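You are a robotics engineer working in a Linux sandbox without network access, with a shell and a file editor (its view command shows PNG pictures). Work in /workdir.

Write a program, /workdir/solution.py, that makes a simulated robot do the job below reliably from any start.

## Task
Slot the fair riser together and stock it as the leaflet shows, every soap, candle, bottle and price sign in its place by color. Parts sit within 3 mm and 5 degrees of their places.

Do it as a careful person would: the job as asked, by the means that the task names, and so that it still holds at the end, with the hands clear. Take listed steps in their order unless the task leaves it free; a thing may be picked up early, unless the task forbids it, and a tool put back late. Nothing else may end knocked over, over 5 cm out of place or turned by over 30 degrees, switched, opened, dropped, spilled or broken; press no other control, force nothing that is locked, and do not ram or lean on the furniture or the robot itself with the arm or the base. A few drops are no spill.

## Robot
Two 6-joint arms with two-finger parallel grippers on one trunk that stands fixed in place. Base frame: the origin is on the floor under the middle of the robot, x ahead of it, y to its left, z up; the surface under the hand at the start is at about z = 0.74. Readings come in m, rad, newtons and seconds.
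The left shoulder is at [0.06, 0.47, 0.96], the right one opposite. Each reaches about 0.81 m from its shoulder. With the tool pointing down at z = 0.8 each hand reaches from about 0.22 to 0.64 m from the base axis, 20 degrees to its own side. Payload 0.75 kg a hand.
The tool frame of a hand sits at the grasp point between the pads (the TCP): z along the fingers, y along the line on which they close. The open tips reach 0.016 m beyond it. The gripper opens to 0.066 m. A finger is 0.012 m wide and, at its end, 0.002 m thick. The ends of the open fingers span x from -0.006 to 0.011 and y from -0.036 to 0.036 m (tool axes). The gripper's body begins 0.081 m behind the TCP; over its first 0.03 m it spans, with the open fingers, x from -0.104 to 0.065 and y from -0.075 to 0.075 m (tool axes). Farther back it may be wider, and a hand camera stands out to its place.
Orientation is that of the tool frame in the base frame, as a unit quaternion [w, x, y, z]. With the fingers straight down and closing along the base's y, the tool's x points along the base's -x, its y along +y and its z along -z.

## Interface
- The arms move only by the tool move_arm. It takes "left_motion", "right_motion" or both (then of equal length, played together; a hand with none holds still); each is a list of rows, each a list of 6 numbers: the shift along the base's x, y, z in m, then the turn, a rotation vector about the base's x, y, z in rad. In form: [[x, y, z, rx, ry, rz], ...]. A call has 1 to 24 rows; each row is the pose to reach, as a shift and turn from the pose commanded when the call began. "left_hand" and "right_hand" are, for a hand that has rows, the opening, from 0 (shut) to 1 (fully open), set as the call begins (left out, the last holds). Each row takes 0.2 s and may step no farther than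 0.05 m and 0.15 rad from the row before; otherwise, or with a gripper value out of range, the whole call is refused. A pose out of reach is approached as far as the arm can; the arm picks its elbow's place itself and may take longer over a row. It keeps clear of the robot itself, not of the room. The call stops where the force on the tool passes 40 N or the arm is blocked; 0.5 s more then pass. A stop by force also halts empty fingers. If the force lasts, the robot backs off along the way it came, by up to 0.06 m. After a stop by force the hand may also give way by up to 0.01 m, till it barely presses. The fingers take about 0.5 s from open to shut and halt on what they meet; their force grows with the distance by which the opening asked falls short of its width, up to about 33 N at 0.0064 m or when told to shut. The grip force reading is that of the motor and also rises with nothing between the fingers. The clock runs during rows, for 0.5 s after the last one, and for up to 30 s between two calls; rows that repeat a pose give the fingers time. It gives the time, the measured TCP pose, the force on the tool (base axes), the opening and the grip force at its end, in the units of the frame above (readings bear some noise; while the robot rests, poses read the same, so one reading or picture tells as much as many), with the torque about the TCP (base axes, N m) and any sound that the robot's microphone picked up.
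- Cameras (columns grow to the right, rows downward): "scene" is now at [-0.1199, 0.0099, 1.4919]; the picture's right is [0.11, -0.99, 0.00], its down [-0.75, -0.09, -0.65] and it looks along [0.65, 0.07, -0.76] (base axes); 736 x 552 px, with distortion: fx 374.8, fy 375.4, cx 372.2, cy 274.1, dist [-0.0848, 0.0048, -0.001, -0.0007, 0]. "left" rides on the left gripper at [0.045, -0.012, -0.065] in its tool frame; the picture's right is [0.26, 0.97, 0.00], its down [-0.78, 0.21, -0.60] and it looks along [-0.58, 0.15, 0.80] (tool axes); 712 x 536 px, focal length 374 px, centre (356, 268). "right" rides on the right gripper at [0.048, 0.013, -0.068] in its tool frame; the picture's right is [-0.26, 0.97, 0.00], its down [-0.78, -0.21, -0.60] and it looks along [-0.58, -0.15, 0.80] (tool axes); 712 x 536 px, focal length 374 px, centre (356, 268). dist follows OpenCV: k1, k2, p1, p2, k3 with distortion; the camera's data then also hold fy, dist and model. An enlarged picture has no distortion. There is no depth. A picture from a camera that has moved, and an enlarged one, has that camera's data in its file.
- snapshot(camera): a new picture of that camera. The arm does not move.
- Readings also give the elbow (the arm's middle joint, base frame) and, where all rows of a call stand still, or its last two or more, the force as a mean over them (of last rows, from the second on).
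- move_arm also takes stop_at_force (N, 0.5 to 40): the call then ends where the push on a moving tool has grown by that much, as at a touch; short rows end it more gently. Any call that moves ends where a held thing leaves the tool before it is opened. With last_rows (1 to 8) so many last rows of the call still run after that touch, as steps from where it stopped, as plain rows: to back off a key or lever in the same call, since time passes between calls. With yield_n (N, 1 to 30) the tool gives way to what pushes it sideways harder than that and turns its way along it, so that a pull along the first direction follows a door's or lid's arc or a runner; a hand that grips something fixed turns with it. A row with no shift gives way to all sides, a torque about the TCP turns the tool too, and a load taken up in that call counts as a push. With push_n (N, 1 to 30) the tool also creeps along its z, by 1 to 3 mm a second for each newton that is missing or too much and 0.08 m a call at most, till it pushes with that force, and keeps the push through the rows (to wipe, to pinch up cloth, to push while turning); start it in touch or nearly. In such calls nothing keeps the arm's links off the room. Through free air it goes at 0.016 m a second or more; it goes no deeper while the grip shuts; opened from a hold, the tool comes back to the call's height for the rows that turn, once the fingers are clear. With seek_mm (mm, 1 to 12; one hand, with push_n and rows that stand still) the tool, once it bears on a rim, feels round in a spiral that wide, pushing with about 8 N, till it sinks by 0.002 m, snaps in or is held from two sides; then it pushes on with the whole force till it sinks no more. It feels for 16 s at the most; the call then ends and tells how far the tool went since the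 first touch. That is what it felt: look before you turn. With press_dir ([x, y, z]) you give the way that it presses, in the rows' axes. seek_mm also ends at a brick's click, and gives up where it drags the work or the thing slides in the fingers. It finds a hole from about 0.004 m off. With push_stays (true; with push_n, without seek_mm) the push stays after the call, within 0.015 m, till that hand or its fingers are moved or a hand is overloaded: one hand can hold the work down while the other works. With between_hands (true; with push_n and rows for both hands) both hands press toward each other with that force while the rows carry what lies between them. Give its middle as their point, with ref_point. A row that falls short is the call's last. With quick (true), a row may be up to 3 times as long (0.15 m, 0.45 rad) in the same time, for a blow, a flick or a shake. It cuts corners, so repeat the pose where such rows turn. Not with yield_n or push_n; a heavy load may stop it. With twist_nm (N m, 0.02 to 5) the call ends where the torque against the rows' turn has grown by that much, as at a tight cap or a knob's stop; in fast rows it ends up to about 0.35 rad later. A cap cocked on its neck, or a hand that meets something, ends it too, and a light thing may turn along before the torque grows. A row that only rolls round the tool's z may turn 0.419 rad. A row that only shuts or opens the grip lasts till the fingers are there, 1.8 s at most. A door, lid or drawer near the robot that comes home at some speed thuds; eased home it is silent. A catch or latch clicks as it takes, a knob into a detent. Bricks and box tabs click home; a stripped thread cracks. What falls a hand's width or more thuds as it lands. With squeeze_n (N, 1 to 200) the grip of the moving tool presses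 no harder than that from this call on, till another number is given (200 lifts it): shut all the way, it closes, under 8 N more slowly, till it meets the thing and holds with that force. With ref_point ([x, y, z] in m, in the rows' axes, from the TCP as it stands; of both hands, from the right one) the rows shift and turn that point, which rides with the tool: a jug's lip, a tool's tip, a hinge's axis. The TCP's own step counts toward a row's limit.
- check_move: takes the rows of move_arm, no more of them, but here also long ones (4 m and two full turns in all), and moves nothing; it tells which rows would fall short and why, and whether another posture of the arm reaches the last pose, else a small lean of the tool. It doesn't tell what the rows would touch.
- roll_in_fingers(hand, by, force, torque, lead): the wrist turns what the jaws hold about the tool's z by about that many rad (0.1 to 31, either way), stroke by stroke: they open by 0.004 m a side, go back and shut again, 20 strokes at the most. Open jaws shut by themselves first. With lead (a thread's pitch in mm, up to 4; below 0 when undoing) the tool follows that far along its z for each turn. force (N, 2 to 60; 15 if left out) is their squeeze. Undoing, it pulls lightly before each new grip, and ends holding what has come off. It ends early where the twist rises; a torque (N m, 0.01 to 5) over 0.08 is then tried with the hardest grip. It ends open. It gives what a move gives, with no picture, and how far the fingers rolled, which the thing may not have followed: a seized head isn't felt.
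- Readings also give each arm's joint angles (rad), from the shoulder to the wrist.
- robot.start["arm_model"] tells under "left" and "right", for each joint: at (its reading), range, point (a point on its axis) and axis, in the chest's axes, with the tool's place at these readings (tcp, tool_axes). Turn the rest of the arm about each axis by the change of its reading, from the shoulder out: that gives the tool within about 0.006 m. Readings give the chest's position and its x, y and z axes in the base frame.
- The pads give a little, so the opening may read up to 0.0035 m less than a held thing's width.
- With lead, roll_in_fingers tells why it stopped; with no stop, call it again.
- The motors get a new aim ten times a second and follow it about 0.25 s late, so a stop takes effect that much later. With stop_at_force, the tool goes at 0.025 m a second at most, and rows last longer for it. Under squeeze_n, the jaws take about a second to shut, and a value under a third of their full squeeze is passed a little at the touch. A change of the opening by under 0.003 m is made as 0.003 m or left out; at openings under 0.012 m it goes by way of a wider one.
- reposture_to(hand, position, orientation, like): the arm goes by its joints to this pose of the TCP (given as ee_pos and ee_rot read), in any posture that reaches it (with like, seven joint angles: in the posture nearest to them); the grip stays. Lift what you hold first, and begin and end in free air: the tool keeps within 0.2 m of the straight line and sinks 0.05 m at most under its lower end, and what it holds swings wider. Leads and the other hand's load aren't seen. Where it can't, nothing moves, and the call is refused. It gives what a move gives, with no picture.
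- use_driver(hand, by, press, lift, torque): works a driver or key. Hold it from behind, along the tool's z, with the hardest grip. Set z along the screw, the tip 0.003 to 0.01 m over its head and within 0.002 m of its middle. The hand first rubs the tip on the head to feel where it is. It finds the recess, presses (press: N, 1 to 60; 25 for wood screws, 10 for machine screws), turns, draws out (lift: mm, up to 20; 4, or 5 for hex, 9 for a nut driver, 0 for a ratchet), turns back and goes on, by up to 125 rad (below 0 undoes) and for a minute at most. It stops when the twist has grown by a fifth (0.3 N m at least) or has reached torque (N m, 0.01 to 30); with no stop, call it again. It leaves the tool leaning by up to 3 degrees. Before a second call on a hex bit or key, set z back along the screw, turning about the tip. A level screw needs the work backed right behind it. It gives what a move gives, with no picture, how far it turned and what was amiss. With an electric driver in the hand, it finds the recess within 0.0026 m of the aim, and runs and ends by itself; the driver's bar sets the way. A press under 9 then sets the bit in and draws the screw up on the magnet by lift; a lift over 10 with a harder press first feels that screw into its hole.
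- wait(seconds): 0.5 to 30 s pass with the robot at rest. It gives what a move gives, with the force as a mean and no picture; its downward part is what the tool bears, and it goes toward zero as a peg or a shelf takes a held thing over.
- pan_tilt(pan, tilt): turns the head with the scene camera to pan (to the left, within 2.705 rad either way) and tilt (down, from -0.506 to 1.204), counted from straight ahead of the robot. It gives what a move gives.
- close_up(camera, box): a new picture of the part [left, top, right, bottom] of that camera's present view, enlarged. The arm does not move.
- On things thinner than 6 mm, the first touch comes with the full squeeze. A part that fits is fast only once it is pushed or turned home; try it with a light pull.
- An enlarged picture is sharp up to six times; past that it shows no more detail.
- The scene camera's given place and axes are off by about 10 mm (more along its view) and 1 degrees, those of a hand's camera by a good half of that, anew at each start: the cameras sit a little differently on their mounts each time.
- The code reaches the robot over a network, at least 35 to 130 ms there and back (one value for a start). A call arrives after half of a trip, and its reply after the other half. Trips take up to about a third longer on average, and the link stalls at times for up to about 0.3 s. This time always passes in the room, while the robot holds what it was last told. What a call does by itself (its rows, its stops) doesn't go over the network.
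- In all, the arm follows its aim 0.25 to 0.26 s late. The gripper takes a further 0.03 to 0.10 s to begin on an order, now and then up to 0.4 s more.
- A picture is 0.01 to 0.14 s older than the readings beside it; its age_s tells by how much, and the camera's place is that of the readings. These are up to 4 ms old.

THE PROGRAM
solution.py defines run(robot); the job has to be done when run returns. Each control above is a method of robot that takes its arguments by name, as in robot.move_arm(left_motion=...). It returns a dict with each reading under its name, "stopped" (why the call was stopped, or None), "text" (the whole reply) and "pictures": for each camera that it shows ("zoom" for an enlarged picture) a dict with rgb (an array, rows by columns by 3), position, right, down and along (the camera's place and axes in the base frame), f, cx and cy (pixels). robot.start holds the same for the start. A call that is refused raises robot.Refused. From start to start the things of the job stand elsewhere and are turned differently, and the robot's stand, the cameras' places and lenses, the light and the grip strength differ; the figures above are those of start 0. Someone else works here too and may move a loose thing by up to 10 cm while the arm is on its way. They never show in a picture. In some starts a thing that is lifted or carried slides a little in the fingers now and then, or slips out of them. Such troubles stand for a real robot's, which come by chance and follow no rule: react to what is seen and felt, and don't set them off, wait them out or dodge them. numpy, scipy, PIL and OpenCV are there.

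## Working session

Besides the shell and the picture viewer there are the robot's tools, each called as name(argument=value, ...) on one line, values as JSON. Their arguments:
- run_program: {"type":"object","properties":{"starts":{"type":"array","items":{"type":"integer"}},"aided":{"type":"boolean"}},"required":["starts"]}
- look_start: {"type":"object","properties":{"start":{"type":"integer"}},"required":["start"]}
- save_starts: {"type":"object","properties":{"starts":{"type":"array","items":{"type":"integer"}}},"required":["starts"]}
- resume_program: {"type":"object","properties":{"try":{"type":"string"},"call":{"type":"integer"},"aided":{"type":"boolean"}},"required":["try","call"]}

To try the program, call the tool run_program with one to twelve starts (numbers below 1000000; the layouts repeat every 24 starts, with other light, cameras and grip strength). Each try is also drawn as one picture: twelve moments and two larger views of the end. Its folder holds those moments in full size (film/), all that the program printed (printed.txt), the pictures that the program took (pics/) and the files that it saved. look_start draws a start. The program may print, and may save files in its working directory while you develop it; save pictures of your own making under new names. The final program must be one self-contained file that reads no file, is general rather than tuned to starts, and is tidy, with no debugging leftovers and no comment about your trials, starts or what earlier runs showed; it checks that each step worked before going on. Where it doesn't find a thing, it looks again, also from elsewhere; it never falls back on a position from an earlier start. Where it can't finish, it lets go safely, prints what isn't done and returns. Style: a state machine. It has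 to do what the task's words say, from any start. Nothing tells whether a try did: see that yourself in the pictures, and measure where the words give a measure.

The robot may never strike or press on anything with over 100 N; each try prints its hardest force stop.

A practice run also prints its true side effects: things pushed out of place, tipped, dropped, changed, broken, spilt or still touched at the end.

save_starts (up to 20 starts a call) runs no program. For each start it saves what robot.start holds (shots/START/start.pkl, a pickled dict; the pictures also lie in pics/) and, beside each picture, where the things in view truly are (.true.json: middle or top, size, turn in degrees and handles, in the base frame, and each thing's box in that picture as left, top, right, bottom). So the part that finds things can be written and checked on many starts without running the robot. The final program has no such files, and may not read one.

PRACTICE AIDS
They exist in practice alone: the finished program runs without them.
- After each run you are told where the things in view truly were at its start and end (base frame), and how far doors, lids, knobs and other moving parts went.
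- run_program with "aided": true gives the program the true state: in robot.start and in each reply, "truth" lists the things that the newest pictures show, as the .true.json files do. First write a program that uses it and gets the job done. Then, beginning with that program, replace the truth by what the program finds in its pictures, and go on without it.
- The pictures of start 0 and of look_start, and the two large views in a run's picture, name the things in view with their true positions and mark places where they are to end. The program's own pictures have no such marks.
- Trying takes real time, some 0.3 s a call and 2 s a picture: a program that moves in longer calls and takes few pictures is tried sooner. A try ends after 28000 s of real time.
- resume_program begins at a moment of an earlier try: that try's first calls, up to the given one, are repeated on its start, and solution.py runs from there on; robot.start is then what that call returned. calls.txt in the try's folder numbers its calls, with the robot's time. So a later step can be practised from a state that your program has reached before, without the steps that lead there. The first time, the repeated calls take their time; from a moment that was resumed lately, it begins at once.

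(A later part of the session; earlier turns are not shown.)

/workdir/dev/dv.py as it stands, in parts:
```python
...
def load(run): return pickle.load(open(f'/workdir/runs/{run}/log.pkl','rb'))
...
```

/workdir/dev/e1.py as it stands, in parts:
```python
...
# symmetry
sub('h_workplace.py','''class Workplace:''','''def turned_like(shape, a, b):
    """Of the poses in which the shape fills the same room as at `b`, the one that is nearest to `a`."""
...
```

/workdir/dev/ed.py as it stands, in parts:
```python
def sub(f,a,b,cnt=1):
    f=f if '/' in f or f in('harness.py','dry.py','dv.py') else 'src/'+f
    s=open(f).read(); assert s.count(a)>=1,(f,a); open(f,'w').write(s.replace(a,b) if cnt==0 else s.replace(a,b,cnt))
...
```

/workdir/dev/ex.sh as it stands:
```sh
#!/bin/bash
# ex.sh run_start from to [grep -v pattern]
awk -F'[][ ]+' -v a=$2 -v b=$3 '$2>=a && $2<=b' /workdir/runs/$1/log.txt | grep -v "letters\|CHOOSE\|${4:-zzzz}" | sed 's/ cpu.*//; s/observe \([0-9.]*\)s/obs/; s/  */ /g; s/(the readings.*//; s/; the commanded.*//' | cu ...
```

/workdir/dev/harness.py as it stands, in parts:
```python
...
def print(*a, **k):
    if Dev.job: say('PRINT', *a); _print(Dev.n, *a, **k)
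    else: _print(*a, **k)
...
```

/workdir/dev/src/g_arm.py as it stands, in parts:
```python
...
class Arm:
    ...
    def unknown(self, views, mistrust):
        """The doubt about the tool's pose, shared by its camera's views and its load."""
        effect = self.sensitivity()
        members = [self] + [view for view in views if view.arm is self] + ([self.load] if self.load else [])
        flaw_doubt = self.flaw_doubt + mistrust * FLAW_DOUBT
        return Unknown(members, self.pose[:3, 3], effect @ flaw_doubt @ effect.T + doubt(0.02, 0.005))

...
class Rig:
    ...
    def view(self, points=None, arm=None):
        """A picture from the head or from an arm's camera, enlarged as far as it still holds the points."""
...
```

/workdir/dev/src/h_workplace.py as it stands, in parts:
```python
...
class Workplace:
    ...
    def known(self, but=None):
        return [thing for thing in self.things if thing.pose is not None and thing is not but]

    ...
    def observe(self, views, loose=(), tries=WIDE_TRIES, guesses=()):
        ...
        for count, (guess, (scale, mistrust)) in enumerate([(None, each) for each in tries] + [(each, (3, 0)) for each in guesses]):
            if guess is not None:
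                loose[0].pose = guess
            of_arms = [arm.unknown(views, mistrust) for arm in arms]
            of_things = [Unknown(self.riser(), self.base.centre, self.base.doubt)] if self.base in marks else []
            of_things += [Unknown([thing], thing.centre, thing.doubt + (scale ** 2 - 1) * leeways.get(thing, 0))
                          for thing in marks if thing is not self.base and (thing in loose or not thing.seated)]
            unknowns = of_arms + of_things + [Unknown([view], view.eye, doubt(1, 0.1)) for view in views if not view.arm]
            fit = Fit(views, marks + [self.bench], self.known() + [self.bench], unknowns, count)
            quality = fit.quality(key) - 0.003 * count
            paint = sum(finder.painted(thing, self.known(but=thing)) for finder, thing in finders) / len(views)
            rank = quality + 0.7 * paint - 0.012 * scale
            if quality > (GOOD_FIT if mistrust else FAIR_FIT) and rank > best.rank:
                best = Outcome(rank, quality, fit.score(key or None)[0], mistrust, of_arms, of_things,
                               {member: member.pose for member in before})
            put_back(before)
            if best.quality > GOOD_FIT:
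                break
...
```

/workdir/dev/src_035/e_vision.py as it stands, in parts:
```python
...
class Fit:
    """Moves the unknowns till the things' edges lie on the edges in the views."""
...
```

```bash
cd /workdir/dev; cat src/b_kinematics.py; cat harness.py build.py; cat dryall.sh; cat t29.py
```

```text
# ---------------------------------------------------------------- arm kinematics

MIRROR = {"left": -1.0, "right": 1.0}
SHOULDER = {"left": np.array([0.06, 0.47, 0.96]), "right": np.array([0.06, -0.47, 0.96])}
UPPER_ARM, ELBOW_SET, FOREARM, HAND = np.hypot(0.3, 0.06), np.arctan2(0.06, 0.3), 0.3, 0.1997
JOINT_LOW = np.array([-0.9, -1.2, 0.45, -2.3, 0.16, -2.98])
JOINT_HIGH = np.array([1.9, 1.17, 2.9, 2.3, 2.12, 2.98])
JOINT_RESERVE = np.array([0.3, 0.04, 0.2, 0.3, 0.06, 0.06])


def about(axis, angle):
    """Rotation matrices about the x, y or z axis, for any array of angles."""
    angle = np.asarray(angle, float)
    i, j = (axis + 1) % 3, (axis + 2) % 3
    result = np.zeros(angle.shape + (3, 3))
    result[..., axis, axis] = 1
    result[..., i, i] = result[..., j, j] = np.cos(angle)
    result[..., j, i] = np.sin(angle)
    result[..., i, j] = -np.sin(angle)
    return result


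def chain(side, q):
    """Tool pose, joint places and joint axes for joint angles of shape (..., 6)."""
    s = MIRROR[side]
    waist = about(2, s * q[..., 0])
    fore = waist @ about(1, q[..., 1] + q[..., 2] - np.pi / 2)
    roll = fore @ about(0, s * q[..., 3])
    pitch = roll @ about(1, q[..., 4])
    elbow = SHOULDER[side] + UPPER_ARM * (waist @ about(1, q[..., 1] + ELBOW_SET))[..., 2]
    wrist = elbow + FOREARM * fore[..., 0]
    tool = np.zeros(q.shape[:-1] + (4, 4))
    tool[..., :3, :3] = pitch @ about(0, s * q[..., 5]) @ about(1, np.pi / 2)
    tool[..., :3, 3] = wrist + HAND * pitch[..., 0]
    tool[..., 3, 3] = 1
    shoulder = SHOULDER[side] + 0 * elbow
    places = np.stack([shoulder, shoulder, elbow, wrist, wrist, wrist], -2)
    axes = np.stack([s * waist[..., 2], waist[..., 1], waist[..., 1],
                     s * fore[..., 0], roll[..., 1], s * pitch[..., 0]], -2)
    return tool, places, axes


def forward(side, q):
    return chain(side, q)[0]


def solve_joints(side, tool):
    """Joint angles for tool poses of shape (..., 4, 4); beyond reach the elbow is straight."""
    s = MIRROR[side]
    d = tool[..., :3, 3] - HAND * tool[..., :3, 2] - SHOULDER[side]
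    heading = np.arctan2(d[..., 1], d[..., 0])
    bend = np.arccos(np.clip(((d * d).sum(-1) - UPPER_ARM ** 2 - FOREARM ** 2)
                             / (2 * UPPER_ARM * FOREARM), -1, 1))
    lean = (np.arctan2(np.hypot(d[..., 0], d[..., 1]), d[..., 2])
            - np.arctan2(FOREARM * np.sin(bend), UPPER_ARM + FOREARM * np.cos(bend)))
    fore = about(2, heading) @ about(1, lean + bend - np.pi / 2)
    m = fore.swapaxes(-1, -2) @ tool[..., :3, :3] @ about(1, -np.pi / 2)
    return np.stack([s * heading, lean - ELBOW_SET, bend + ELBOW_SET, s * np.arctan2(m[..., 1, 0], -m[..., 2, 0]),
                     np.arccos(np.clip(m[..., 0, 0], -1, 1)), s * np.arctan2(m[..., 0, 1], m[..., 0, 2])], -1)


def strain(q):
    """A cost that grows toward the joints' limits and is infinite beyond them."""
    room = np.minimum(q - JOINT_LOW, JOINT_HIGH - q)
    return np.where((room > 0).all(-1), 3 * np.exp(-room.clip(0) / 0.13).sum(-1) + q ** 2 @ (0, 0, 0, 0.08, 0, 0.04), np.inf)


def joint_drag(side, q):
    """How far the soft joints sag under gravity, and half the play that friction gives them."""
    tool, places, axes = chain(side, q)
    ends = np.array([places[3]] * 3 + [tool[:3, 3]] * 3)
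    lever = (np.cross(ends - places, -UP) * axes).sum(1)
    sag = lever * [0, 0.042, 0.03, 0.04, 0.012, 0]
    play = np.array([0.0023, 0, 0.006, 0.0016, 0.0033, 0.0025]) + abs(lever) * [0, 0.028, 0, 0.01, 0.006, 0]
    return sag, play


# ================= development harness (not part of the final program)
import pickle, sys, time, types, os, io
np.set_printoptions(precision=2, suppress=True, linewidth=220)
class Dev: t = 0; n = 0; cpu = 0; log = []; pic = 0; job = None; reply = None
def say(*a):
    with open('log.txt', 'a') as f: _print('[%4d %5.0f]' % (Dev.n, Dev.t), *a, file=f)
_print = __builtins__['print'] if isinstance(__builtins__, dict) else __builtins__.print
def print(*a, **k):
    if Dev.job: say('PRINT', *a); _print(Dev.n, *a, **k)
    else: _print(*a, **k)
def mm(d): return '(' + ' '.join('%.1f' % (v * 1e3) for v in d[:3]) + ' |' + ' '.join('%.1f' % (v / DEG) for v in d[3:]) + ')'
def draw(v, things, bodies):
    im = v.rgb.copy()
    for t in things:
        for u in v.project(apply(t.pose, t.shape.edges[visible_edges(v, t, bodies, 5), 0]))[0]: cv2.circle(im, (int(round(u[0])), int(round(u[1]))), 0, (255, 0, 255), -1)
    return im
def keep(name, ims):
    h = max(i.shape[0] for i in ims); cv2.imwrite('o%04d_%s.jpg' % (Dev.n, name), np.hstack([np.pad(i, ((0, h - i.shape[0]), (0, 0), (0, 0))) for i in ims])[..., ::-1], [1, 92])
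def shapes(w): return dict({t.name: t.shape for t in w.things}, bench=w.bench.shape, room=w.room.shape, deck=DECK.shape, **{'h' + k: v for k, v in HANDS.items()}, **{'f%d' % k: v for k, v in FINGERS.items()}, fa=FOREARM_SHAPE, ua=UPPER_ARM_SHAPE)
def dump(obj, w, path):
    ids = {id(s): k for k, s in shapes(w).items()}; ids[id(w.rig.robot)] = 'robot'; ids[id(w.rig.lenses)] = 'lenses'
    with open(path, 'wb') as f:
        p = pickle.Pickler(f); p.persistent_id = lambda o: ids.get(id(o)); p.dump(obj)
def undump(path, robot=None):
    table = dict(shapes(Workplace(None)), robot=robot, lenses=pickle.load(open(os.path.dirname(path) + '/lenses.pkl', 'rb')))
    u = pickle.Unpickler(open(path, 'rb')); u.persistent_load = table.get; return u.load()
def dumpviews(obj, views, w, path):
    rgbs = [v.rgb for v in views]
    for v in views: v.rgb = cv2.imencode('.jpg', v.rgb, [1, 97, cv2.IMWRITE_JPEG_SAMPLING_FACTOR, cv2.IMWRITE_JPEG_SAMPLING_FACTOR_444])[1]; v.__dict__.pop('smooth', 0); v.__dict__.pop('usable', 0)
    dump(obj, w, path)
    for v, r in zip(views, rgbs): v.rgb = r
def wrap(cls, name):
    def deco(f):
        g = getattr(cls, name); h = lambda self, *a, **k: f(g, self, *a, **k); h.__name__ = name; setattr(cls, name, h)
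    return deco
@wrap(Rig, 'call')
def _(g, self, name, **k):
    r = g(self, name, **k); Dev.n += 1; Dev.t = r.get('time', Dev.t)
    if 'time' in r: Dev.reply = r
    extra = [l for l in r['text'].split('\n') if ':' not in l or not l.startswith(('left_', 'right_', 'chest', 'time', 'head', 'left joints allow', 'right joints allow'))]; extra = [l for l in extra if 'stops so far' not in l]
    if name in ('move_arm', 'reposture_to') and extra: say('TEXT', extra)
    return r
@wrap(Arm, 'follow')
def _(g, self, path, pace=0.9, rest=1, learning=0.5):
    free = learning; b = self.bias.copy(); q0 = self.q; g(self, path, pace, rest, free)
    Dev.log.append((self.side, q0, path[-1], self.aim, self.q, self.lean.copy(), b, free, rest, self.load and self.load.name))
    if CFG.get('moves'): say('   move', self.side[0], len(path), mm(difference(self.tool_at(path[-1]), self.pose)), 'F', Dev.reply[self.side + '_contact_force'], 'w %.1f' % (self.opening * 1e3))
@wrap(Arm, 'settle')
def _(g, self, tool, learning):
    g(self, tool, learning); say('   settle %.2f' % (misfit(self.load, tool @ self.grip) * 1e3))
@wrap(Arm, 'nudge')
def _(g, self, shift):
    p = self.load.pose if self.load else self.pose; g(self, shift); say('   nudge %.1f' % (shift[2] * 1e3), mm(difference(p, self.load.pose if self.load else self.pose)), 'F', Dev.reply[self.side + '_contact_force'])
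@wrap(Workplace, 'read_lettering')
def _(g, self, view):
    r = g(self, view)
    if r: say('   letters FLIP')
    return r
@wrap(Fit, 'quality')
def _(g, self, keys):
    q = g(self, keys); Dev.fits.append((q, self)); return q
@wrap(Workplace, 'observe')
def _(g, self, views, loose=(), *a, **k):
    loose = list(loose); old = {m: m.pose for m in loose + self.rig.arms + [self.base]}; t0 = time.process_time()
    if CFG.get('fits'): dumpviews((self, views, loose, a, k), views, self, 'f%04d.pkl' % Dev.n)
    Dev.fits = []; res = g(self, views, loose, *a, **k)
    if res:
        q, fit = min(Dev.fits, key=lambda x: abs(x[1].score(loose[:1] or None)[0] - res))
        say('  observe %.1fs q%.2f n%d' % (time.process_time() - t0, q, len(Dev.fits)), ' '.join('%s:%.2f/%.0f' % ('S' if not v.arm else v.arm.side[0], *fit.score(None, v)) + (' key %.2f/%.0f' % fit.score(loose[:1], v) if loose else '') for v in views),
            ' '.join((getattr(m, 'name', None) or m.side) + mm(difference(p, m.pose)) for m, p in old.items() if p is not None and (abs(m.pose - p).max() > 1.5e-3 or m in loose[:1])))
        t = loose[0] if loose else None
        if t and t.support and self.is_ready_for(t) and np.linalg.norm(self.seat_of(t)[:3, 3] - t.pose[:3, 3]) < .1:
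            say('     to seat', mm(difference(self.seat_of(t), t.pose)), 'misfit %.2f' % (misfit(t, self.seat_of(t)) * 1e3))
    else: say('  observe FAILED', np.array([q for q, f in Dev.fits]))
    keep('obs', [draw(v, self.known() + [self.bench], self.known() + [self.bench]) for v in views]); return res
@wrap(Workplace, 'seek')
def _(g, self, view, things, **k):
    things = list(things); old = {t: (t.pose, t.mark) for t in things}
    if CFG.get('fits'): dumpviews((self, [view], things, k), [view], self, 'k%04d.pkl' % Dev.n)
    g(self, view, things, **k)
    txt = ' '.join('%s %.2f%s%s' % (''.join(w[:2] for w in t.name.split()), t.mark, ' LY' * int(t.pose is not None and abs(t.pose[2, 2]) < .85), ' GONE' if t.pose is None else '' if old[t][0] is None or (d := apart(t.shape, t.pose, old[t][0])[0]) < .004 else ' MOVED %.0f' % (d * 1e3)) for t in things if t.pose is not old[t][0] or t.pose is None)
    if txt: say('  seek', txt)
    if things: keep('seek', [draw(view, self.known() + [self.bench], self.known() + [self.bench])])
def holdtxt(t, h): return 'at %s z %s y %s' % ((apply(h.tools[0], PINCH_POINT) * 1e3).round(0), h.tools[0][:3, 2], h.tools[0][:3, 1])
@wrap(Planner, 'choose_pick')
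def _(g, self, thing, *a):
    t0 = time.process_time(); r = g(self, thing, *a); say('  pick', r and (r[1].side, 'cost %.1f' % r[0], holdtxt(thing, r[2])), '%.1fs' % (time.process_time() - t0)); return r
@wrap(Job, 'enter')
def _(g, self, state):
    name = state.__name__; Dev.job = self
    dump((self, name, Dev.n, Dev.t), self.workplace, 's%04d_%s.pkl' % (Dev.n, name))
    if name == 'tow': say('   base', mm(difference(self.workplace.bench.pose, self.workplace.base.pose)), 'slip', mm(difference(self.hold.tools[0], inverse(self.thing.pose) @ self.arm.pose)), 'T', Dev.reply[self.arm.side + '_ft_torque'])
    if name == 'plan' and self.due.name in CFG.get('stop', ()) or name in CFG.get('stop', ()) or Dev.t > CFG.get('until', 1e9) or sum(self.setbacks.values()) > CFG.get('most', 99): return None
    say(name.upper(), self.thing.name if self.thing else '', self.arm.side if self.arm else '', holdtxt(self.thing, self.hold) if name == 'approach' else '', 'cpu %.0f' % time.process_time())
    return g(self, state)
def run(robot):
    try:
        if CFG.get('resume'):
            job, name, Dev.n, Dev.t = undump(CFG['resume'], robot); name = CFG.get('state', name)
        else: job, name = Job(robot), 'survey'
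        pickle.dump({k: dict(p, rgb=np.zeros(p['rgb'].shape[:2] + (0,))) for k, p in job.rig.lenses.items()}, open('lenses.pkl', 'wb'))
        if CFG.get('code'): globals().update(job=job, name=name); exec(open(CFG['code']).read(), globals()); name = globals()['name']
        if name: job.run(getattr(job, name))
    except Exception:
        import traceback; t = traceback.format_exc(); say(t); _print('CRASH', '|'.join(l.strip() for l in t.split('\n')[-6:] if '^^' not in l))
    finally: pickle.dump(Dev.log, open('moves.pkl', 'wb')); say('END cpu %.0f' % time.process_time()); _print('seated', sum(t.seated for t in Dev.job.workplace.things) if Dev.job else 0)
sys.modules['sol'] = types.ModuleType('sol'); sys.modules['sol'].__dict__.update(globals())
import sys,glob
src=''.join(open(f).read() for f in sorted(glob.glob('/workdir/dev/src/*.py')))
if sys.argv[1:]==['final']: out=src
else:
    cfg=eval('dict(%s)'%' '.join(sys.argv[1:]))
    if 'resume' in cfg and not cfg['resume'].endswith('.pkl'):
        r,n=cfg['resume'].split(':'); cfg['resume']=sorted(glob.glob('/workdir/runs/%s/s%04d_%s.pkl'%(r,int(n),cfg.pop('at','*'))),key=__import__('os').path.getmtime)[0]
    out='import os; os.environ["OPENBLAS_NUM_THREADS"]="1"; __name__="sol"; CFG=%r\n'%cfg+src+open('/workdir/dev/harness.py').read(); print(cfg)
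open('/workdir/solution.py','w').write(out)
(timeout 570 python dry.py $(seq 0 2 23) > d1.txt 2>&1 &) ; timeout 570 python dry.py $(seq 1 2 23) > d2.txt 2>&1; while pgrep -f "python dry.py" >/dev/null; do sleep 1; done; cat d1.txt d2.txt | sort -n | sed 's/set_down/s/g; s/put_away/P/g; s/ t/t/g; s/ | / /g; s/ sim / /; s/ cpu [0-9]*//'
# replay looks that needed wide tries; compare with the logged result
from dv import *
import re
R=[o for o in pickle.load(open('obs.pkl','rb')) if o[4]>2 and o[0].startswith('035') and not (o[0][-2:]=='37' and o[1]>314) and not (o[0][-2:]=='69' and o[1]>730) and not (o[0][-2:]=='65' and o[1]>800)][int(sys.argv[1])::2]
out=[]
for run,n,st,q,cnt,txt in R:
    w,views,loose,a,k=fitcase(run,n); t=loose[0]; p0=t.pose; m=re.search(re.escape(t.name)+r'\(([^)]*)\)',txt)
    old=np.array(m[1].replace('|','').split(),float)
    r=w.observe(views,loose,*a,**k); new=difference(p0,t.pose)/np.repeat([MM,DEG],3)
    pm=[Finder(v,w.bench,w.room,w.known()).paint_match(t,w.known(but=t)) for v in views]
    out.append((run,n,st,t.name,q,cnt,old,new,r,pm))
pickle.dump(out,open('rep%s.pkl'%sys.argv[1],'wb'))
```

```bash
cd /workdir/dev; cat src/e_vision.py; cat dv.py t13.py ed.py; cat t27.py
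```

```text
# ---------------------------------------------------------------- fitting shapes to pictures

class View:
    """One picture with the pose of its camera; `screens` are the parts of the robot as they stood."""

    def __init__(self, picture, eye_pose, screens=(), arm=None):
        self.rgb = picture["rgb"]
        self.focal = float(picture["f"])
        self.centre = np.array([picture["cx"], picture["cy"]]) - 0.5
        self.size = np.array(self.rgb.shape[1::-1])
        self.pose, self.screens, self.arm = eye_pose, list(screens), arm

    @cached_property
    def smooth(self):
        return cv2.GaussianBlur(self.rgb.astype(np.float32), (0, 0), 0.7)

    @cached_property
    def usable(self):
        """The pixels that lie well inside the picture; a stitched one has black gaps."""
        filled = cv2.dilate(self.rgb.max(2), np.ones((5, 5)))
        return cv2.erode(filled, np.ones((15, 15)), borderValue=0) > 0

    @property
    def eye(self):
        return self.pose[:3, 3]

    def project(self, points):
        seen = apply(inverse(self.pose), points)
        return seen[..., :2] / np.maximum(seen[..., 2:], 1e-4) * self.focal + self.centre, seen[..., 2]

    def rays(self, pixels):
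        flat = (np.atleast_2d(pixels) - self.centre) / self.focal
        return np.c_[flat, np.ones(len(flat))] @ self.pose[:3, :3].T

    def inside(self, pixels, depth):
        columns, rows = np.clip(pixels, 0, self.size - 1).astype(int).T
        return (depth > 0.02) & self.usable[rows, columns]

    def shows(self, points, bodies):
        return self.inside(*self.project(points)) & ~hidden(self.eye, points, bodies + self.screens)


def sample(image, pixels):
    """The image's values at an array of pixel rows."""
    return cv2.remap(image, pixels.astype(np.float32), None, cv2.INTER_LINEAR)


def hidden(eye, points, bodies):
    """Which points the bodies hide from the eye."""
    result = np.zeros(len(points), bool)
    if not len(points):
        return result
    rays = points - eye
    lengths = np.linalg.norm(rays, axis=1)
    for body in bodies:
        to_centre = body.centre - eye
        nearest = np.clip(rays @ to_centre / lengths, 0, lengths)
        passing = to_centre @ to_centre - 2 * nearest * (rays @ to_centre) / lengths + nearest ** 2
        index = np.nonzero((passing < body.shape.radius ** 2) & ~result)[0]
        if len(index):
            start, local = apply(inverse(body.pose), eye), rays[index] @ body.pose[:3, :3]
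            for solid in body.shape.solids:
                result[index] |= solid.crossed(start, local)
    return result


def facing(shape, eyes, index=slice(None)):
    """Which edge samples would show from eyes in the shape's frame, if nothing hid them."""
    edges, kind = shape.edges[index], shape.edge_kind[index]
    a, b = (eyes @ edges[:, i].T > (edges[:, i] * edges[:, 0]).sum(1) for i in (2, 3))
    return np.where(kind == OUTLINE, a ^ b, np.where(kind == SHARP, a | b, a & b))


def visible_edges(view, thing, bodies, gap):
    """Edge samples that show in the view, about `gap` pixels apart."""
    index = np.nonzero(facing(thing.shape, apply(inverse(thing.pose), view.eye)))[0]
    edges = thing.shape.edges[index]
    pixels, depth = view.project(apply(thing.pose, edges[:, 0]))
    onward = view.project(apply(thing.pose, edges[:, 0] + edges[:, 1] * Shape.EDGE_STEP * MM))[0]
    step = np.minimum(np.linalg.norm(onward - pixels, axis=1), gap) * view.inside(pixels, depth)
    index = index[np.diff(np.floor(np.cumsum(step) / gap), prepend=0) > 0]
    probes = apply(thing.pose, thing.shape.edges[index, 4])
    return index[~hidden(view.eye, probes, bodies + view.screens)]


def edge_peaks(view, pixels, tangents, normals, reach, count=5):
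    """The strongest steps of colour across each edge sample: their offsets and weights."""
    steps = np.arange(-reach - 2, reach + 3, dtype=np.float32)
    across = pixels[:, None] + steps[:, None] * normals[:, None]
    profile = sum(sample(view.smooth, np.clip(across + along * tangents[:, None], 0, view.size - 1))
                  for along in (-2, 0, 2)) / 3
    slope = np.linalg.norm(profile[:, 2:] - profile[:, :-2], axis=2) / 2
    before, at, after = slope[:, :-2], slope[:, 1:-1], slope[:, 2:]
    offset = steps[2:-2] + np.clip((before - after) / np.minimum(2 * (before - 2 * at + after), -1e-6), -.5, .5)
    weight = np.where((at >= before) & (at > after), at * at / (at * at + 25), 0)
    best = np.argsort(-weight, axis=1)[:, :count]
    return np.take_along_axis(offset, best, 1), np.take_along_axis(weight, best, 1)


class Unknown:
    """A rigid motion to be found, shared by views and things, with its expected covariance."""

    def __init__(self, members, pivot, covariance):
        self.members = list(members)
        self.pivot = np.array(pivot, float)
        self.prior = self.covariance = covariance
        self.root = np.linalg.cholesky(covariance)
        self.state = np.zeros(6)

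    def move(self, step):
        change = self.root @ step
        motion = twist(change, self.pivot)
        self.pivot, self.state = self.pivot + change[:3], self.state + step
        for member in self.members:
            member.pose = motion @ member.pose

    def effect(self, points, directions):
        """How far the points move along the directions for each unit of the state."""
        return np.c_[directions, np.cross(points - self.pivot, directions)] @ self.root


class Fit:
    """Moves the unknowns till the things' edges lie on the edges in the views."""

    def __init__(self, views, things, bodies, unknowns, seed=0):
        self.views, self.things, self.bodies, self.unknowns = views, things, bodies, unknowns
        self.random = np.random.default_rng(seed)
        self.seen = {}
        rows = self.measure(2, 8)[0]
        for i, unknown in enumerate(unknowns):
            spread = np.linalg.norm(rows[:, 6 * i:6 * i + 6], axis=1)
            reach = min(2.5 * np.percentile(spread[spread > 0], 75), 90) if spread.any() else 0
            while reach > 7:
                self.search(i, int(reach))
                self.seen = {}
                reach /= 2.5
        for reach, widths in ((8, (3, 2.5, 2, 1.5)), (5, (1.5, 1.2, 1, 1)), (4, (1, .8, .8))):
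            self.descend(reach, widths)
            self.seen = {} if reach == 8 else self.seen
        for i, unknown in enumerate(unknowns):
            unknown.covariance = unknown.root @ self.covariance[6 * i:6 * i + 6, 6 * i:6 * i + 6] @ unknown.root.T

    def measure(self, reach, gap, only=None):
        """For every edge sample: its motion in pixels per unknown, and the edges found near it."""
        rows, offsets, weights = [np.zeros((0, 6 * len(self.unknowns)))], [np.zeros((0, 5))], [np.zeros((0, 5))]
        trust, slack, self.groups = [np.zeros(0)], [np.zeros(0)], []
        for view, thing in itertools.product(self.views, self.things):
            if only and (thing in only.members) == (view in only.members):
                continue
            if (view, thing, gap) not in self.seen:
                self.seen[view, thing, gap] = visible_edges(view, thing, self.bodies, gap)
            index = self.seen[view, thing, gap]
            if not len(index):
                continue
            edges = thing.shape.edges[index]
            points = apply(thing.pose, edges[:, 0])
            pixels, depth = view.project(points)
            tangents = view.project(apply(thing.pose, edges[:, 0] + 1e-4 * edges[:, 1]))[0] - pixels
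            tangents /= np.linalg.norm(tangents, axis=1)[:, None] + 1e-12
            normals = np.c_[-tangents[:, 1], tangents[:, 0]]
            gain = np.c_[normals * view.focal, -(normals * (pixels - view.centre)).sum(1)]
            gain = gain / depth[:, None] @ view.pose[:3, :3].T
            offset, weight = edge_peaks(view, pixels, tangents, normals, reach)
            signs = [(thing in u.members) - (view in u.members) for u in self.unknowns]
            rows.append(np.hstack([sign * u.effect(points, gain) if sign else np.zeros((len(index), 6))
                                   for sign, u in zip(signs, self.unknowns)]))
            offsets.append(offset)
            weights.append(weight)
            trust.append(thing.shape.edge_trust[index])
            slack.append(0.2 * MM * view.focal / depth)
            self.groups.append((view, thing, len(index)))
        self.trust, self.slack = np.concatenate(trust), np.concatenate(slack)
        return np.vstack(rows), np.vstack(offsets), np.vstack(weights)

    def search(self, i, reach, tries=1200):
        """A random search over one unknown's linearised motion, narrowing round by round."""
        unknown = self.unknowns[i]
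        rows, offsets, weights = self.measure(reach, 8, unknown)
        if not len(rows):
            return
        some = self.random.permutation(len(rows))[:300]
        rows, offsets = rows[some, 6 * i:6 * i + 6], offsets[some]
        weights = weights[some] * self.trust[some, None] / self.trust[some].mean()
        steps, mean, spread = np.arange(-reach, reach + 1), np.zeros(6), np.eye(6)
        for width in np.geomspace(max(reach / 5, 1.5), max(reach / 20, 1.2), 6):
            gain = (weights[..., None] * np.exp(-0.5 * ((steps - offsets[..., None]) / width) ** 2)).max(1)
            gain -= gain.mean(1, keepdims=True)
            gain[:, [0, -1]] = 0
            root = np.linalg.cholesky(spread + 1e-9 * np.eye(6))
            trials = np.vstack([mean, mean + self.random.standard_normal((tries, 6)) @ root.T])
            column = np.clip(np.rint(trials @ rows.T).astype(int) + reach, 0, 2 * reach)
            score = gain[np.arange(len(rows)), column].mean(1) - 0.002 * ((trials + unknown.state) ** 2).sum(1)
            best = trials[np.argsort(-score)[:tries // 40]]
            mean, spread = best[:8].mean(0), 1.5 * np.cov(best.T)
        unknown.move(mean)

    def descend(self, reach, widths):
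        """Reweighted least squares on the nearest strong edge of each sample."""
        rows, offsets, weights = self.measure(reach, 5)
        state = np.concatenate([u.state for u in self.unknowns])
        step, every = np.zeros(len(state)), np.arange(len(rows))
        for width in widths:
            errors = offsets - (rows @ step)[:, None]
            matches = weights * np.exp(-0.5 * errors ** 2 / (width ** 2 + self.slack[:, None] ** 2))
            best = matches.argmax(1)
            self.match = matches[every, best]
            weighted = rows.T * (self.match * self.trust / (2 + 4 * self.slack ** 2))
            self.covariance = np.linalg.inv(weighted @ rows + np.eye(len(step)))
            step = step + self.covariance @ (weighted @ errors[every, best] - step - state)
        for unknown, part in zip(self.unknowns, step.reshape(-1, 6)):
            unknown.move(part)

    def score(self, things=None, view=None):
        """The share of the visible edges that were found, and how many samples that rests on."""
        chosen = np.concatenate([np.zeros(0)] + [np.full(n, (things is None or t in things) and view in (None, v))
                                                 for v, t, n in self.groups]) * self.trust
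        return (chosen * self.match).sum() / max(chosen.sum(), 8), chosen.sum()

    def quality(self, keys):
        """The worst score of the key things or of the rest in any view; what hardly shows counts little."""
        rest = [thing for thing in self.things if thing not in keys]
        scores = [self.score(group, view) for group in (keys, rest) for view in self.views]
        return min([(share * count + 0.75 * 15) / (count + 15) for share, count in scores] + [self.score(keys or None)[0]])
import os
os.environ.setdefault('OPENBLAS_NUM_THREADS','1')
import sys,glob,pickle,json,time
from PIL import Image
__name__='sol'; CFG={}
for f in sorted(glob.glob('/workdir/dev/src/*.py'))+(['/workdir/dev/harness.py']): exec(compile(open(f).read().split('@wrap(Rig')[0],f,'exec'))
sys.modules['sol']=types.ModuleType('sol'); sys.modules['sol'].__dict__.update(globals())
campose=camera_pose
def load(run): return pickle.load(open(f'/workdir/runs/{run}/log.pkl','rb'))
def state(run,n,at='*'): return undump(sorted(glob.glob('/workdir/runs/%s/s%04d_%s.pkl'%(run,n,at)),key=os.path.getmtime)[0])[0]
def fitcase(run,n):
    w,views,loose,a,k=undump('/workdir/runs/%s/f%04d.pkl'%(run,n))
    for v in views: v.rgb=cv2.imdecode(v.rgb,1)
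    return w,views,loose,a,k
def overlay(v,things,bodies=None,k=1,gap=3,screens=False):
    im=cv2.resize(v.rgb,None,fx=k,fy=k,interpolation=cv2.INTER_CUBIC)
    for t in things:
        i=visible_edges(v,t,things if bodies is None else bodies,gap)
        for u,kd in zip((v.project(apply(t.pose,t.shape.edges[i,0]))[0]+0.5)*k-0.5,t.shape.edge_kind[i]): cv2.circle(im,(int(round(u[0])),int(round(u[1]))),0 if k<2 else 1,(255,0,255) if kd!=INNER else (0,0,255),-1)
    for b in v.screens if screens else ():
        for s in b.shape.solids:
            u,z=v.project(apply(b.pose,s.corners))
            if z.min()>0.005: cv2.polylines(im,[cv2.convexHull((u*k).astype(np.int32))],True,(0,255,0),1)
    return im
def mont(ims,cols,name='a',scale=1):
    ims=[np.array(Image.open(i).convert('RGB')) if isinstance(i,str) else i for i in ims]
    ims=[cv2.resize(i,None,fx=scale,fy=scale,interpolation=cv2.INTER_AREA) for i in ims]
    h=max(i.shape[0] for i in ims); w=max(i.shape[1] for i in ims); W=np.zeros((h*((len(ims)+cols-1)//cols),w*cols,3),np.uint8)
    for k,i in enumerate(ims): W[k//cols*h:k//cols*h+i.shape[0],k%cols*w:k%cols*w+i.shape[1]]=i
    Image.fromarray(W).save(f'/workdir/v/{name}.png')
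def truth(st):
    th={}
    for t in json.load(open(f'/workdir/shots/{st%24}/pics/000_scene.true.json'))['things']: th.setdefault(t['name'],[]).append(t)
    return th
def dstitch(pics,f=900,size=(1560,640),aim=(0.47,0.13,0.77)):
    eye=np.array(pics[0]['position']); z=unit(np.array(aim)-eye); T=frame(eye,z,np.cross(z,-LEFT))
    K=np.array([[f,0,size[0]/2-.5],[0,f,size[1]/2-.5],[0,0,1]]); out=np.zeros((size[1],size[0],3),np.uint8)
    for p in pics:
        Kp=np.array([[p['f'],0,p['cx']-.5],[0,p['f'],p['cy']-.5],[0,0,1]]); H=Kp@campose(p)[:3,:3].T@T[:3,:3]@np.linalg.inv(K)
        cv2.warpPerspective(p['rgb'],H,size,out,cv2.INTER_LINEAR|cv2.WARP_INVERSE_MAP,cv2.BORDER_TRANSPARENT)
    return View(dict(rgb=out,f=f,cx=size[0]/2,cy=size[1]/2),T)
SURV=[1,2,5,6,7,9,12,14,17,19,22,23]
def pano(st):
    _,p=load(f'012_start{st}'); return dstitch([p['t%d'%i] for i in range(4)]),p
def holdtxt(t, h): return 'at %s z %s y %s' % ((apply(h.tools[0], PINCH_POINT) * 1e3).round(0), h.tools[0][:3, 2], h.tools[0][:3, 1])
# replay observe with details of each try: python t13.py run:n ...
from dv import *
import dv
REC=[]
q0=Fit.quality
def quality(self,keys):
    q=q0(self,keys); w=CUR[0]; rest=[t for t in self.things if t not in keys]
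    pm=[]
    if keys:
        for v in self.views:
            if v not in FD: FD[v]=Finder(v,w.bench,w.room,w.known())
            pm.append('%.2f/%.1f'%FD[v].paint_match(keys[0],w.known(but=keys[0])))
    REC.append('  q%.2f key %s rest %s paint %s %s'%(q,' '.join('%.2f/%.0f'%self.score(keys,v) for v in self.views),' '.join('%.2f/%.0f'%self.score(rest,v) for v in self.views),' '.join(pm),mm(difference(CUR[1],keys[0].pose)) if keys else ''))
    if DET: REC.append('      '+' '.join('%s:%s %.2f/%.0f'%('S' if not v.arm else 'h',t.name[:6],*self.score([t],v)) for v,t,n in self.groups))
    return q
Fit.quality=quality; CUR=[0,0]; FD={}; DET=int(os.environ.get('D',0))
for a in sys.argv[1:]:
    run,n=a.split(':'); w,views,loose,aa,k=fitcase(run,int(n)); CUR[:]=[w,loose[0].pose if loose else None]; REC.clear()
    r=w.observe(views,loose,*aa,**k); print(a,loose and loose[0].name,'%.2f'%r); print('\n'.join(REC[:int(os.environ.get('N',99))]))
def sub(f,a,b,cnt=1):
    f=f if '/' in f or f in('harness.py','dry.py','dv.py') else 'src/'+f
    s=open(f).read(); assert s.count(a)>=1,(f,a); open(f,'w').write(s.replace(a,b) if cnt==0 else s.replace(a,b,cnt))
def span(f,a,b,new):
    f=f if '/' in f or f in('harness.py','dry.py','dv.py') else 'src/'+f
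    s=open(f).read(); i=s.index(a); j=s.index(b,i) if b else len(s); open(f,'w').write(s[:i]+new+s[j:])
# paint and tries in all looks at things
from dv import *
import re
out=[]
for run in sys.argv[2:]:
    run=os.path.basename(run); st=None
    for l in open('/workdir/runs/%s/log.txt'%run):
        m=re.match(r'\[\s*(\d+)\s+\d+\] ([A-Z_]{4,}) ',l)
        if m and m[2] not in('PRINT','TEXT'): st=m[2]
        m=re.match(r'\[\s*(\d+)\s+\d+\]\s+observe \S+ q(\S+) n(\d+) (.*)',l)
        if m and 'key' in m[4]: out.append((run,int(m[1]),st,float(m[2]),int(m[3]),m[4]))
pickle.dump(out,open(sys.argv[1],'wb')); print(len(out),Counter((o[2],o[4]>2) for o in out))
```

```bash
cd /workdir/dev; python t13.py 035_start43:202; W=170 bash ex.sh 035_start43 190 215 | head -40
```

```text
035_start43:202 candle shelf 0.00
  q0.26 key 0.23/344 0.91/361 rest 0.86/828 0.35/265 paint 0.76/0.7 0.37/0.7 (-0.5 -0.3 -8.2 |0.6 -0.1 0.2)
  q0.24 key 0.22/340 0.92/362 rest 0.87/819 0.36/265 paint 0.81/0.7 0.37/0.7 (-0.3 -0.4 -7.9 |0.5 0.3 0.2)
  q0.26 key 0.24/345 0.91/363 rest 0.86/813 0.34/263 paint 0.76/0.7 0.37/0.7 (-0.5 -0.4 -8.1 |0.5 -0.2 0.2)
  q0.25 key 0.23/344 0.91/362 rest 0.86/827 0.35/265 paint 0.76/0.7 0.37/0.7 (-0.4 -0.3 -8.4 |0.6 -0.1 0.2)
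  q0.24 key 0.22/339 0.92/362 rest 0.87/798 0.36/270 paint 0.83/0.7 0.37/0.7 (-0.3 -0.3 -8.1 |0.6 0.3 0.1)
  q0.23 key 0.82/338 0.21/369 rest 0.87/784 0.39/250 paint 0.95/0.7 0.31/0.7 (-0.1 -0.3 -2.9 |-0.4 -0.0 -0.5)
  q0.22 key 0.19/348 0.92/363 rest 0.86/828 0.59/237 paint 0.85/0.7 0.37/0.7 (-0.9 -0.9 -5.8 |-0.3 -0.6 0.2)
  q0.26 key 0.24/343 0.91/361 rest 0.86/828 0.34/267 paint 0.75/0.7 0.37/0.7 (-0.5 -0.3 -8.3 |0.6 -0.1 0.3)
  q0.25 key 0.23/349 0.92/363 rest 0.86/830 0.56/239 paint 0.79/0.7 0.37/0.7 (-1.4 -0.8 -6.2 |-0.4 -1.2 0.1)
  q0.25 key 0.23/348 0.92/363 rest 0.85/828 0.52/241 paint 0.79/0.7 0.37/0.7 (-1.6 -0.9 -6.2 |-0.4 -1.0 -0.0)
  q0.25 key 0.23/347 0.92/363 rest 0.86/827 0.52/238 paint 0.79/0.7 0.37/0.7 (-1.5 -0.8 -6.2 |-0.4 -1.2 -0.1)
  q0.26 key 0.23/348 0.92/363 rest 0.86/829 0.50/232 paint 0.79/0.7 0.37/0.7 (-1.7 -0.8 -6.3 |-0.5 -1.0 -0.2)
[ 190 313] move l 1 (0.1 -0.8 2.8 |-0.3 -0.1 0.4) F [2.6, 0.6, 5.6] w 65.3
[ 192 314] obs q0.81 n1 l:0.94/312 key 0.94/293 candle shelf(0.4 -0.2 -0.2 |-0.1 -0.1 0.0) left(-2.5 -0.8 -1.4 |-0.1 0.4 -0.0)
[ 193 315] move l 4 (-1.2 1.0 -0.3 |-0.2 -0.0 -0.3) F [1.6, 0.0, 5.3] w 65.3
[ 194 317] move l 5 (-0.1 0.5 -0.8 |-0.1 -0.1 -0.1) F [2.4, 1.5, 4.9] w 65.3
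[ 195 317] obs q0.81 n1 l:0.90/365 key 0.90/346 candle shelf(-0.3 0.2 0.1 |-0.1 0.1 -0.0)
[ 195 317] GRASP candle shelf left 
[ 196 319] move l 6 (-0.8 -0.1 -0.9 |0.0 -0.1 0.1) F [1.6, 0.4, 5.0] w 65.3
[ 198 322] move l 6 (-1.2 -0.3 -2.2 |-0.1 0.5 -0.0) F [-0.7, -0.3, -9.8] w 57.2
[ 198 322] ROUTE candle shelf left 
[ 198 322] BRING candle shelf left 
[ 200 330] move l 9 (0.4 2.0 -1.3 |0.4 0.3 0.2) F [-10.1, 7.9, -1.0] w 57.2
[ 202 330] obs q0.67 n6 S:0.86/1146 key 0.83/339 l:0.81/633 key 0.91/365 candle shelf(0.7 -0.4 -3.9 |0.3 0.1 0.2) left side(-0.0 0.1 -0.0 |0.1 -0.1 -0.0) right side(1.1 -
[ 202 330] to seat (-11.1 1.5 31.1 |1.0 0.4 0.3) misfit 11.81
[ 202 330] ALIGN candle shelf left 
[ 203 336] move l 13 (-0.1 -0.3 -1.2 |0.2 0.0 0.0) F [-2.0, 1.5, 3.0] w 57.2
[ 203 336] settle 0.21
[ 204 339] move l 13 (0.4 -0.7 -0.8 |0.0 -0.1 -0.1) F [-1.5, 0.7, 1.9] w 57.2
[ 204 339] settle 0.74
[ 206 339] obs q0.70 n1 S:0.86/1166 key 0.83/343 l:0.82/590 key 0.90/361 candle shelf(-0.1 0.0 0.0 |-0.0 0.0 0.0)
[ 206 339] to seat (0.2 -0.7 14.2 |0.0 -0.1 -0.1) misfit 0.68
[ 207 343] move l 13 (-0.9 -0.3 1.3 |-0.2 -0.1 -0.1) F [1.1, -1.2, 2.6] w 57.2
[ 207 343] settle 1.05
[ 208 346] move l 13 (0.2 -0.2 0.7 |-0.1 -0.0 -0.1) F [2.1, -1.4, 3.3] w 57.2
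[ 208 346] settle 0.37
[ 210 346] obs q0.70 n1 S:0.86/1163 key 0.83/343 l:0.83/597 key 0.91/361 candle shelf(-0.0 -0.1 -0.2 |0.0 -0.0 -0.0)
[ 210 346] to seat (0.2 -0.5 15.5 |-0.0 -0.1 -0.1) misfit 0.46
[ 211 350] move l 13 (0.1 0.2 -0.3 |0.2 0.1 0.2) F [0.3, 0.7, 2.9] w 57.2
[ 211 350] settle 0.58
[ 212 354] move l 13 (-0.3 -0.6 0.0 |-0.2 -0.2 -0.1) F [0.2, -1.3, 3.8] w 57.2
[ 212 354] settle 0.66
[ 213 357] move l 13 (1.1 -0.3 0.3 |-0.0 -0.1 0.0) F [1.2, -0.8, 3.3] w 57.2
[ 213 357] settle 1.29
[ 214 360] move l 13 (-0.2 0.2 -0.0 |0.3 0.1 0.2) F [2.1, -1.4, 4.1] w 57.2
[ 214 360] settle 0.74
[ 215 364] move l 13 (-0.4 0.5 0.8 |-0.1 -0.0 -0.1) F [0.3, -0.4, 2.7] w 57.2
[ 215 364] settle 0.61
[ 215 364] INSERT candle shelf left 
```

```bash
cd /workdir/dev; cp -r src src_036a; python - <<'E'
from ed import *
sub('h_workplace.py','''            fit = Fit(views, marks + [self.bench], self.known() + [self.bench], unknowns, count)
''','''            for view, unknown in itertools.product(views[1:] * (count % 2), of_things):
                if unknown.members == [view.arm.load]:
                    Fit([view], unknown.members, self.known(), [unknown], count)
            fit = Fit(views, marks + [self.bench], self.known() + [self.bench], unknowns, count)
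''')
E
python t13.py 035_start43:202
```

```text
035_start43:202 candle shelf 0.88
  q0.26 key 0.23/344 0.91/361 rest 0.86/828 0.35/265 paint 0.76/0.7 0.37/0.7 (-0.5 -0.3 -8.2 |0.6 -0.1 0.2)
  q0.74 key 0.84/342 0.91/365 rest 0.87/799 0.74/273 paint 0.95/0.7 0.37/0.7 (0.7 -0.5 -3.7 |0.2 0.0 0.1)
```

```bash
cd /workdir/dev; python - <<'E'
from ed import *
sub('h_workplace.py','''            for view, unknown in itertools.product(views[1:] * (count % 2), of_things):
                if unknown.members == [view.arm.load]:
                    Fit([view], unknown.members, self.known(), [unknown], count)
''','''            if count % 2 and (first := [unknown for unknown in of_things if unknown.members == key]):
                Fit(views[-1:], key, self.known(), first, count)
''')
E
cp rep0.pkl rep0_a.pkl; cp rep1.pkl rep1_a.pkl; time (python t29.py 0 & python t29.py 1; wait)
cat > t30.py <<'E'
from dv import *
A=pickle.load(open('rep0_a.pkl','rb'))+pickle.load(open('rep1_a.pkl','rb'))
B=pickle.load(open('rep0.pkl','rb'))+pickle.load(open('rep1.pkl','rb'))
print(len(A),len(B),sum(a[8]==0 for a in A),sum(b[8]==0 for b in B))
for a,b in zip(A,B):
    if (a[8]==0)!=(b[8]==0) or abs(a[7]-b[7])[:3].max()>1.2 or abs(a[7]-b[7])[3:].max()>2.5:
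        print(a[0][9:],a[1],a[2],a[3],'| %.2f'%a[8],a[7].round(1),np.round([p[0] for p in a[9]],2),'| %.2f'%b[8],b[7].round(1),np.round([p[0] for p in b[9]],2))
E
python t30.py
```

```text
243 243 1 0
26 413 INSERT orange bottle | 0.60 [ 1.4  0.7 -0.2  0.5 -0.6 -0. ] [0.31 0.49] | 0.58 [-0.2 -0.   0.1 -0.2  0.8  0. ] [0.32 0.49]
29 521 ALIGN orange bottle | 0.60 [ 1.   0.5 -0.   0.8 -1.3 -2.3] [0.01 0.44] | 0.59 [ 0.5  0.1 -0.2  0.3 -0.6  1.8] [0.02 0.41]
29 642 APPROACH pink soap | 0.81 [ 1.   0.  -0.4  0.   0.1  0. ] [0.86] | 0.81 [ 2.2 -0.1 -0.3 -0.  -0.8  0.1] [0.87]
35 294 APPROACH blue bottle | 0.66 [ 2.6 -0.2 -0.3  0.6 -2.4 -0.1] [0.44] | 0.65 [ 0.7 -0.7 -0.2  0.1 -0.4  0.1] [0.35]
43 541 APPROACH red candle | 0.66 [ 3.3 -1.6 -0.4 -0.2 -0.4  7.9] [0.07] | 0.64 [ 1.8 -0.3 -0.2 -0.  -0.2  0.5] [0.07]
65 595 INSERT purple soap | 0.66 [ 0.2 -0.6 -0.1 -0.2 -0.7 -0.5] [0.49 0.46] | 0.66 [-0.5  0.6  1.   2.4 -1.   1.3] [0.49 0.45]
26 688 APPROACH yellow sign | 0.84 [0.  2.  0.6 0.1 0.2 0.1] [0.61] | 0.87 [ 1.5  1.   0.   0.1  0.2 -0. ] [0.57]
43 202 BRING candle shelf | 0.00 [0. 0. 0. 0. 0. 0.] [0.87 0.3 ] | 0.88 [ 0.7 -0.5 -3.7  0.2  0.   0.1] [0.95 0.36]
43 341 APPROACH rail | 0.86 [-0.  -0.1  0.  -0.   0.1  0. ] [0.68] | 0.73 [4.  1.8 1.1 4.3 1.2 0.3] [0.82]
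63 378 APPROACH blue bottle | 0.76 [-1.3  4.9 -1.8 -0.2 -0.2  0.8] [0.16] | 0.76 [-0.2  1.8 -3.4 -0.1  0.   0.7] [0.17]
63 430 APPROACH white bottle | 0.78 [ 0.4 -0.6 -0.  -0.1 -0.  -2.1] [0.42] | 0.78 [-0.1  0.7  0.3 -0.   0.  -1.8] [0.42]
63 467 ALIGN orange bottle | 0.64 [ 0.2  0.2 -0.   0.1  0.2  3.7] [0.06 0.42] | 0.65 [ 0.2  0.  -0.  -0.1  0.2 -0.8] [0.05 0.43]
65 762 ALIGN pink sign | 0.56 [-0.2 -1.6 -4.7 -2.7  0.1  0.1] [0.52 0.75] | 0.55 [-0.3  0.3 -2.1  0.8  0.2  0. ] [0.52 0.81]
real	5m4.483s
user	9m59.328s
sys	0m1.707s
```

```bash
cd /workdir/dev; python t13.py 035_start43:341 035_start63:378;  W=170 bash ex.sh 035_start43 335 348 | head -20
```

```text
035_start43:341 rail 0.73
  q0.58 key 0.86/57 rest 0.57/344 paint 0.68/0.8 (-0.0 -0.1 0.0 |-0.0 0.1 0.0)
  q0.58 key 0.86/57 rest 0.57/344 paint 0.68/0.8 (-0.1 -0.1 0.0 |-0.1 0.1 0.0)
  q0.58 key 0.86/55 rest 0.57/344 paint 0.73/0.8 (0.3 -0.1 0.3 |-0.0 0.3 0.1)
  q0.58 key 0.85/55 rest 0.57/344 paint 0.73/0.8 (0.1 -0.1 0.3 |-0.0 0.3 0.1)
  q0.58 key 0.86/54 rest 0.57/344 paint 0.71/0.8 (0.4 -0.2 0.6 |-0.0 0.4 0.1)
  q0.58 key 0.73/44 rest 0.57/345 paint 0.82/0.8 (4.0 1.8 1.1 |4.3 1.2 0.3)
  q0.59 key 0.85/55 rest 0.58/340 paint 0.69/0.8 (-0.1 -0.0 0.0 |-0.0 0.1 0.0)
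  q0.58 key 0.86/55 rest 0.58/337 paint 0.70/0.8 (-0.1 -0.0 0.0 |-0.0 0.1 0.0)
  q0.59 key 0.85/54 rest 0.58/339 paint 0.70/0.8 (-0.1 -0.0 0.0 |-0.0 0.2 0.0)
  q0.59 key 0.85/53 rest 0.58/341 paint 0.69/0.8 (-0.1 -0.0 0.0 |-0.0 0.2 0.0)
  q0.59 key 0.86/54 rest 0.58/338 paint 0.70/0.8 (-0.1 -0.0 0.0 |-0.0 0.1 0.0)
  q0.57 key 0.85/53 rest 0.57/338 paint 0.71/0.8 (-0.2 -0.0 -0.0 |-0.0 0.2 0.0)
035_start63:378 blue bottle 0.76
  q0.56 key 0.79/133 rest 0.51/66 paint 0.18/0.7 (0.4 0.8 -0.1 |-0.4 -0.0 0.8)
  q0.72 key 0.76/134 rest 0.72/67 paint 0.17/0.8 (-0.2 1.8 -3.4 |-0.1 0.0 0.7)
[ 335 583] move r 1 (-0.1 0.4 -0.8 |-0.1 0.1 -0.2) F [3.5, 3.0, 0.9] w 66.0
[ 335 583] APPROACH rail left at [-20. 0. 27.] z [ 0.26 -0. -0.97] y [0. 1. 0.]
[ 336 587] move l 3 (-2.1 -1.5 0.0 |-0.0 0.0 -0.1) F [-10.1, 19.0, 1.2] w 20.0
[ 338 589] obs q0.67 n1 l:0.69/464 key 0.85/52 rail(-0.1 -0.2 -0.1 |-0.0 0.2 0.1) left(0.2 -0.2 0.1 |-0.1 0.0 0.0)
[ 339 590] move l 3 (0.9 -2.7 3.9 |-0.9 -0.4 -0.1) F [-0.5, 0.4, 4.5] w 20.0
[ 340 592] move l 6 (-0.8 -0.3 -0.9 |-0.1 -0.1 -0.3) F [-5.6, 7.6, 2.8] w 20.0
[ 341 592] obs q0.58 n12 l:0.61/399 key 0.86/55 rail(0.2 -0.1 0.2 |-0.0 0.3 0.1)
[ 341 592] GRASP rail left 
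[ 342 596] move l 6 (0.2 1.3 -1.4 |0.5 0.0 0.2) F [-7.1, 11.8, 3.2] w 20.0
[ 344 599] move l 7 (-0.9 1.4 -3.8 |0.3 0.3 -0.2) F [0.0, -2.7, -7.3] w 4.8
[ 344 599] ROUTE rail left 
[ 344 599] BRING rail left 
[ 345 605] move l 5 (-0.6 -0.7 -1.2 |0.0 0.1 -0.2) F [1.8, -0.6, 4.4] w 4.8
[ 347 605] obs q0.78 n1 S:0.86/590 key 0.80/100 l:0.82/291 key 0.79/34 rail(-0.6 -0.8 -0.8 |0.0 0.5 -0.2) right side(0.2 -0.6 -0.0 |-0.1 -0.0 0.1) left(-0.2 -0.2 -0.7 |0.
[ 347 605] to seat (-13.5 -1.2 48.0 |-0.0 0.7 -0.4) misfit 14.43
[ 347 605] ALIGN rail left 
[ 348 609] move l 13 (-0.6 0.7 0.5 |0.0 0.3 -0.1) F [0.5, -0.5, 4.4] w 4.8
[ 348 609] settle 1.09
```

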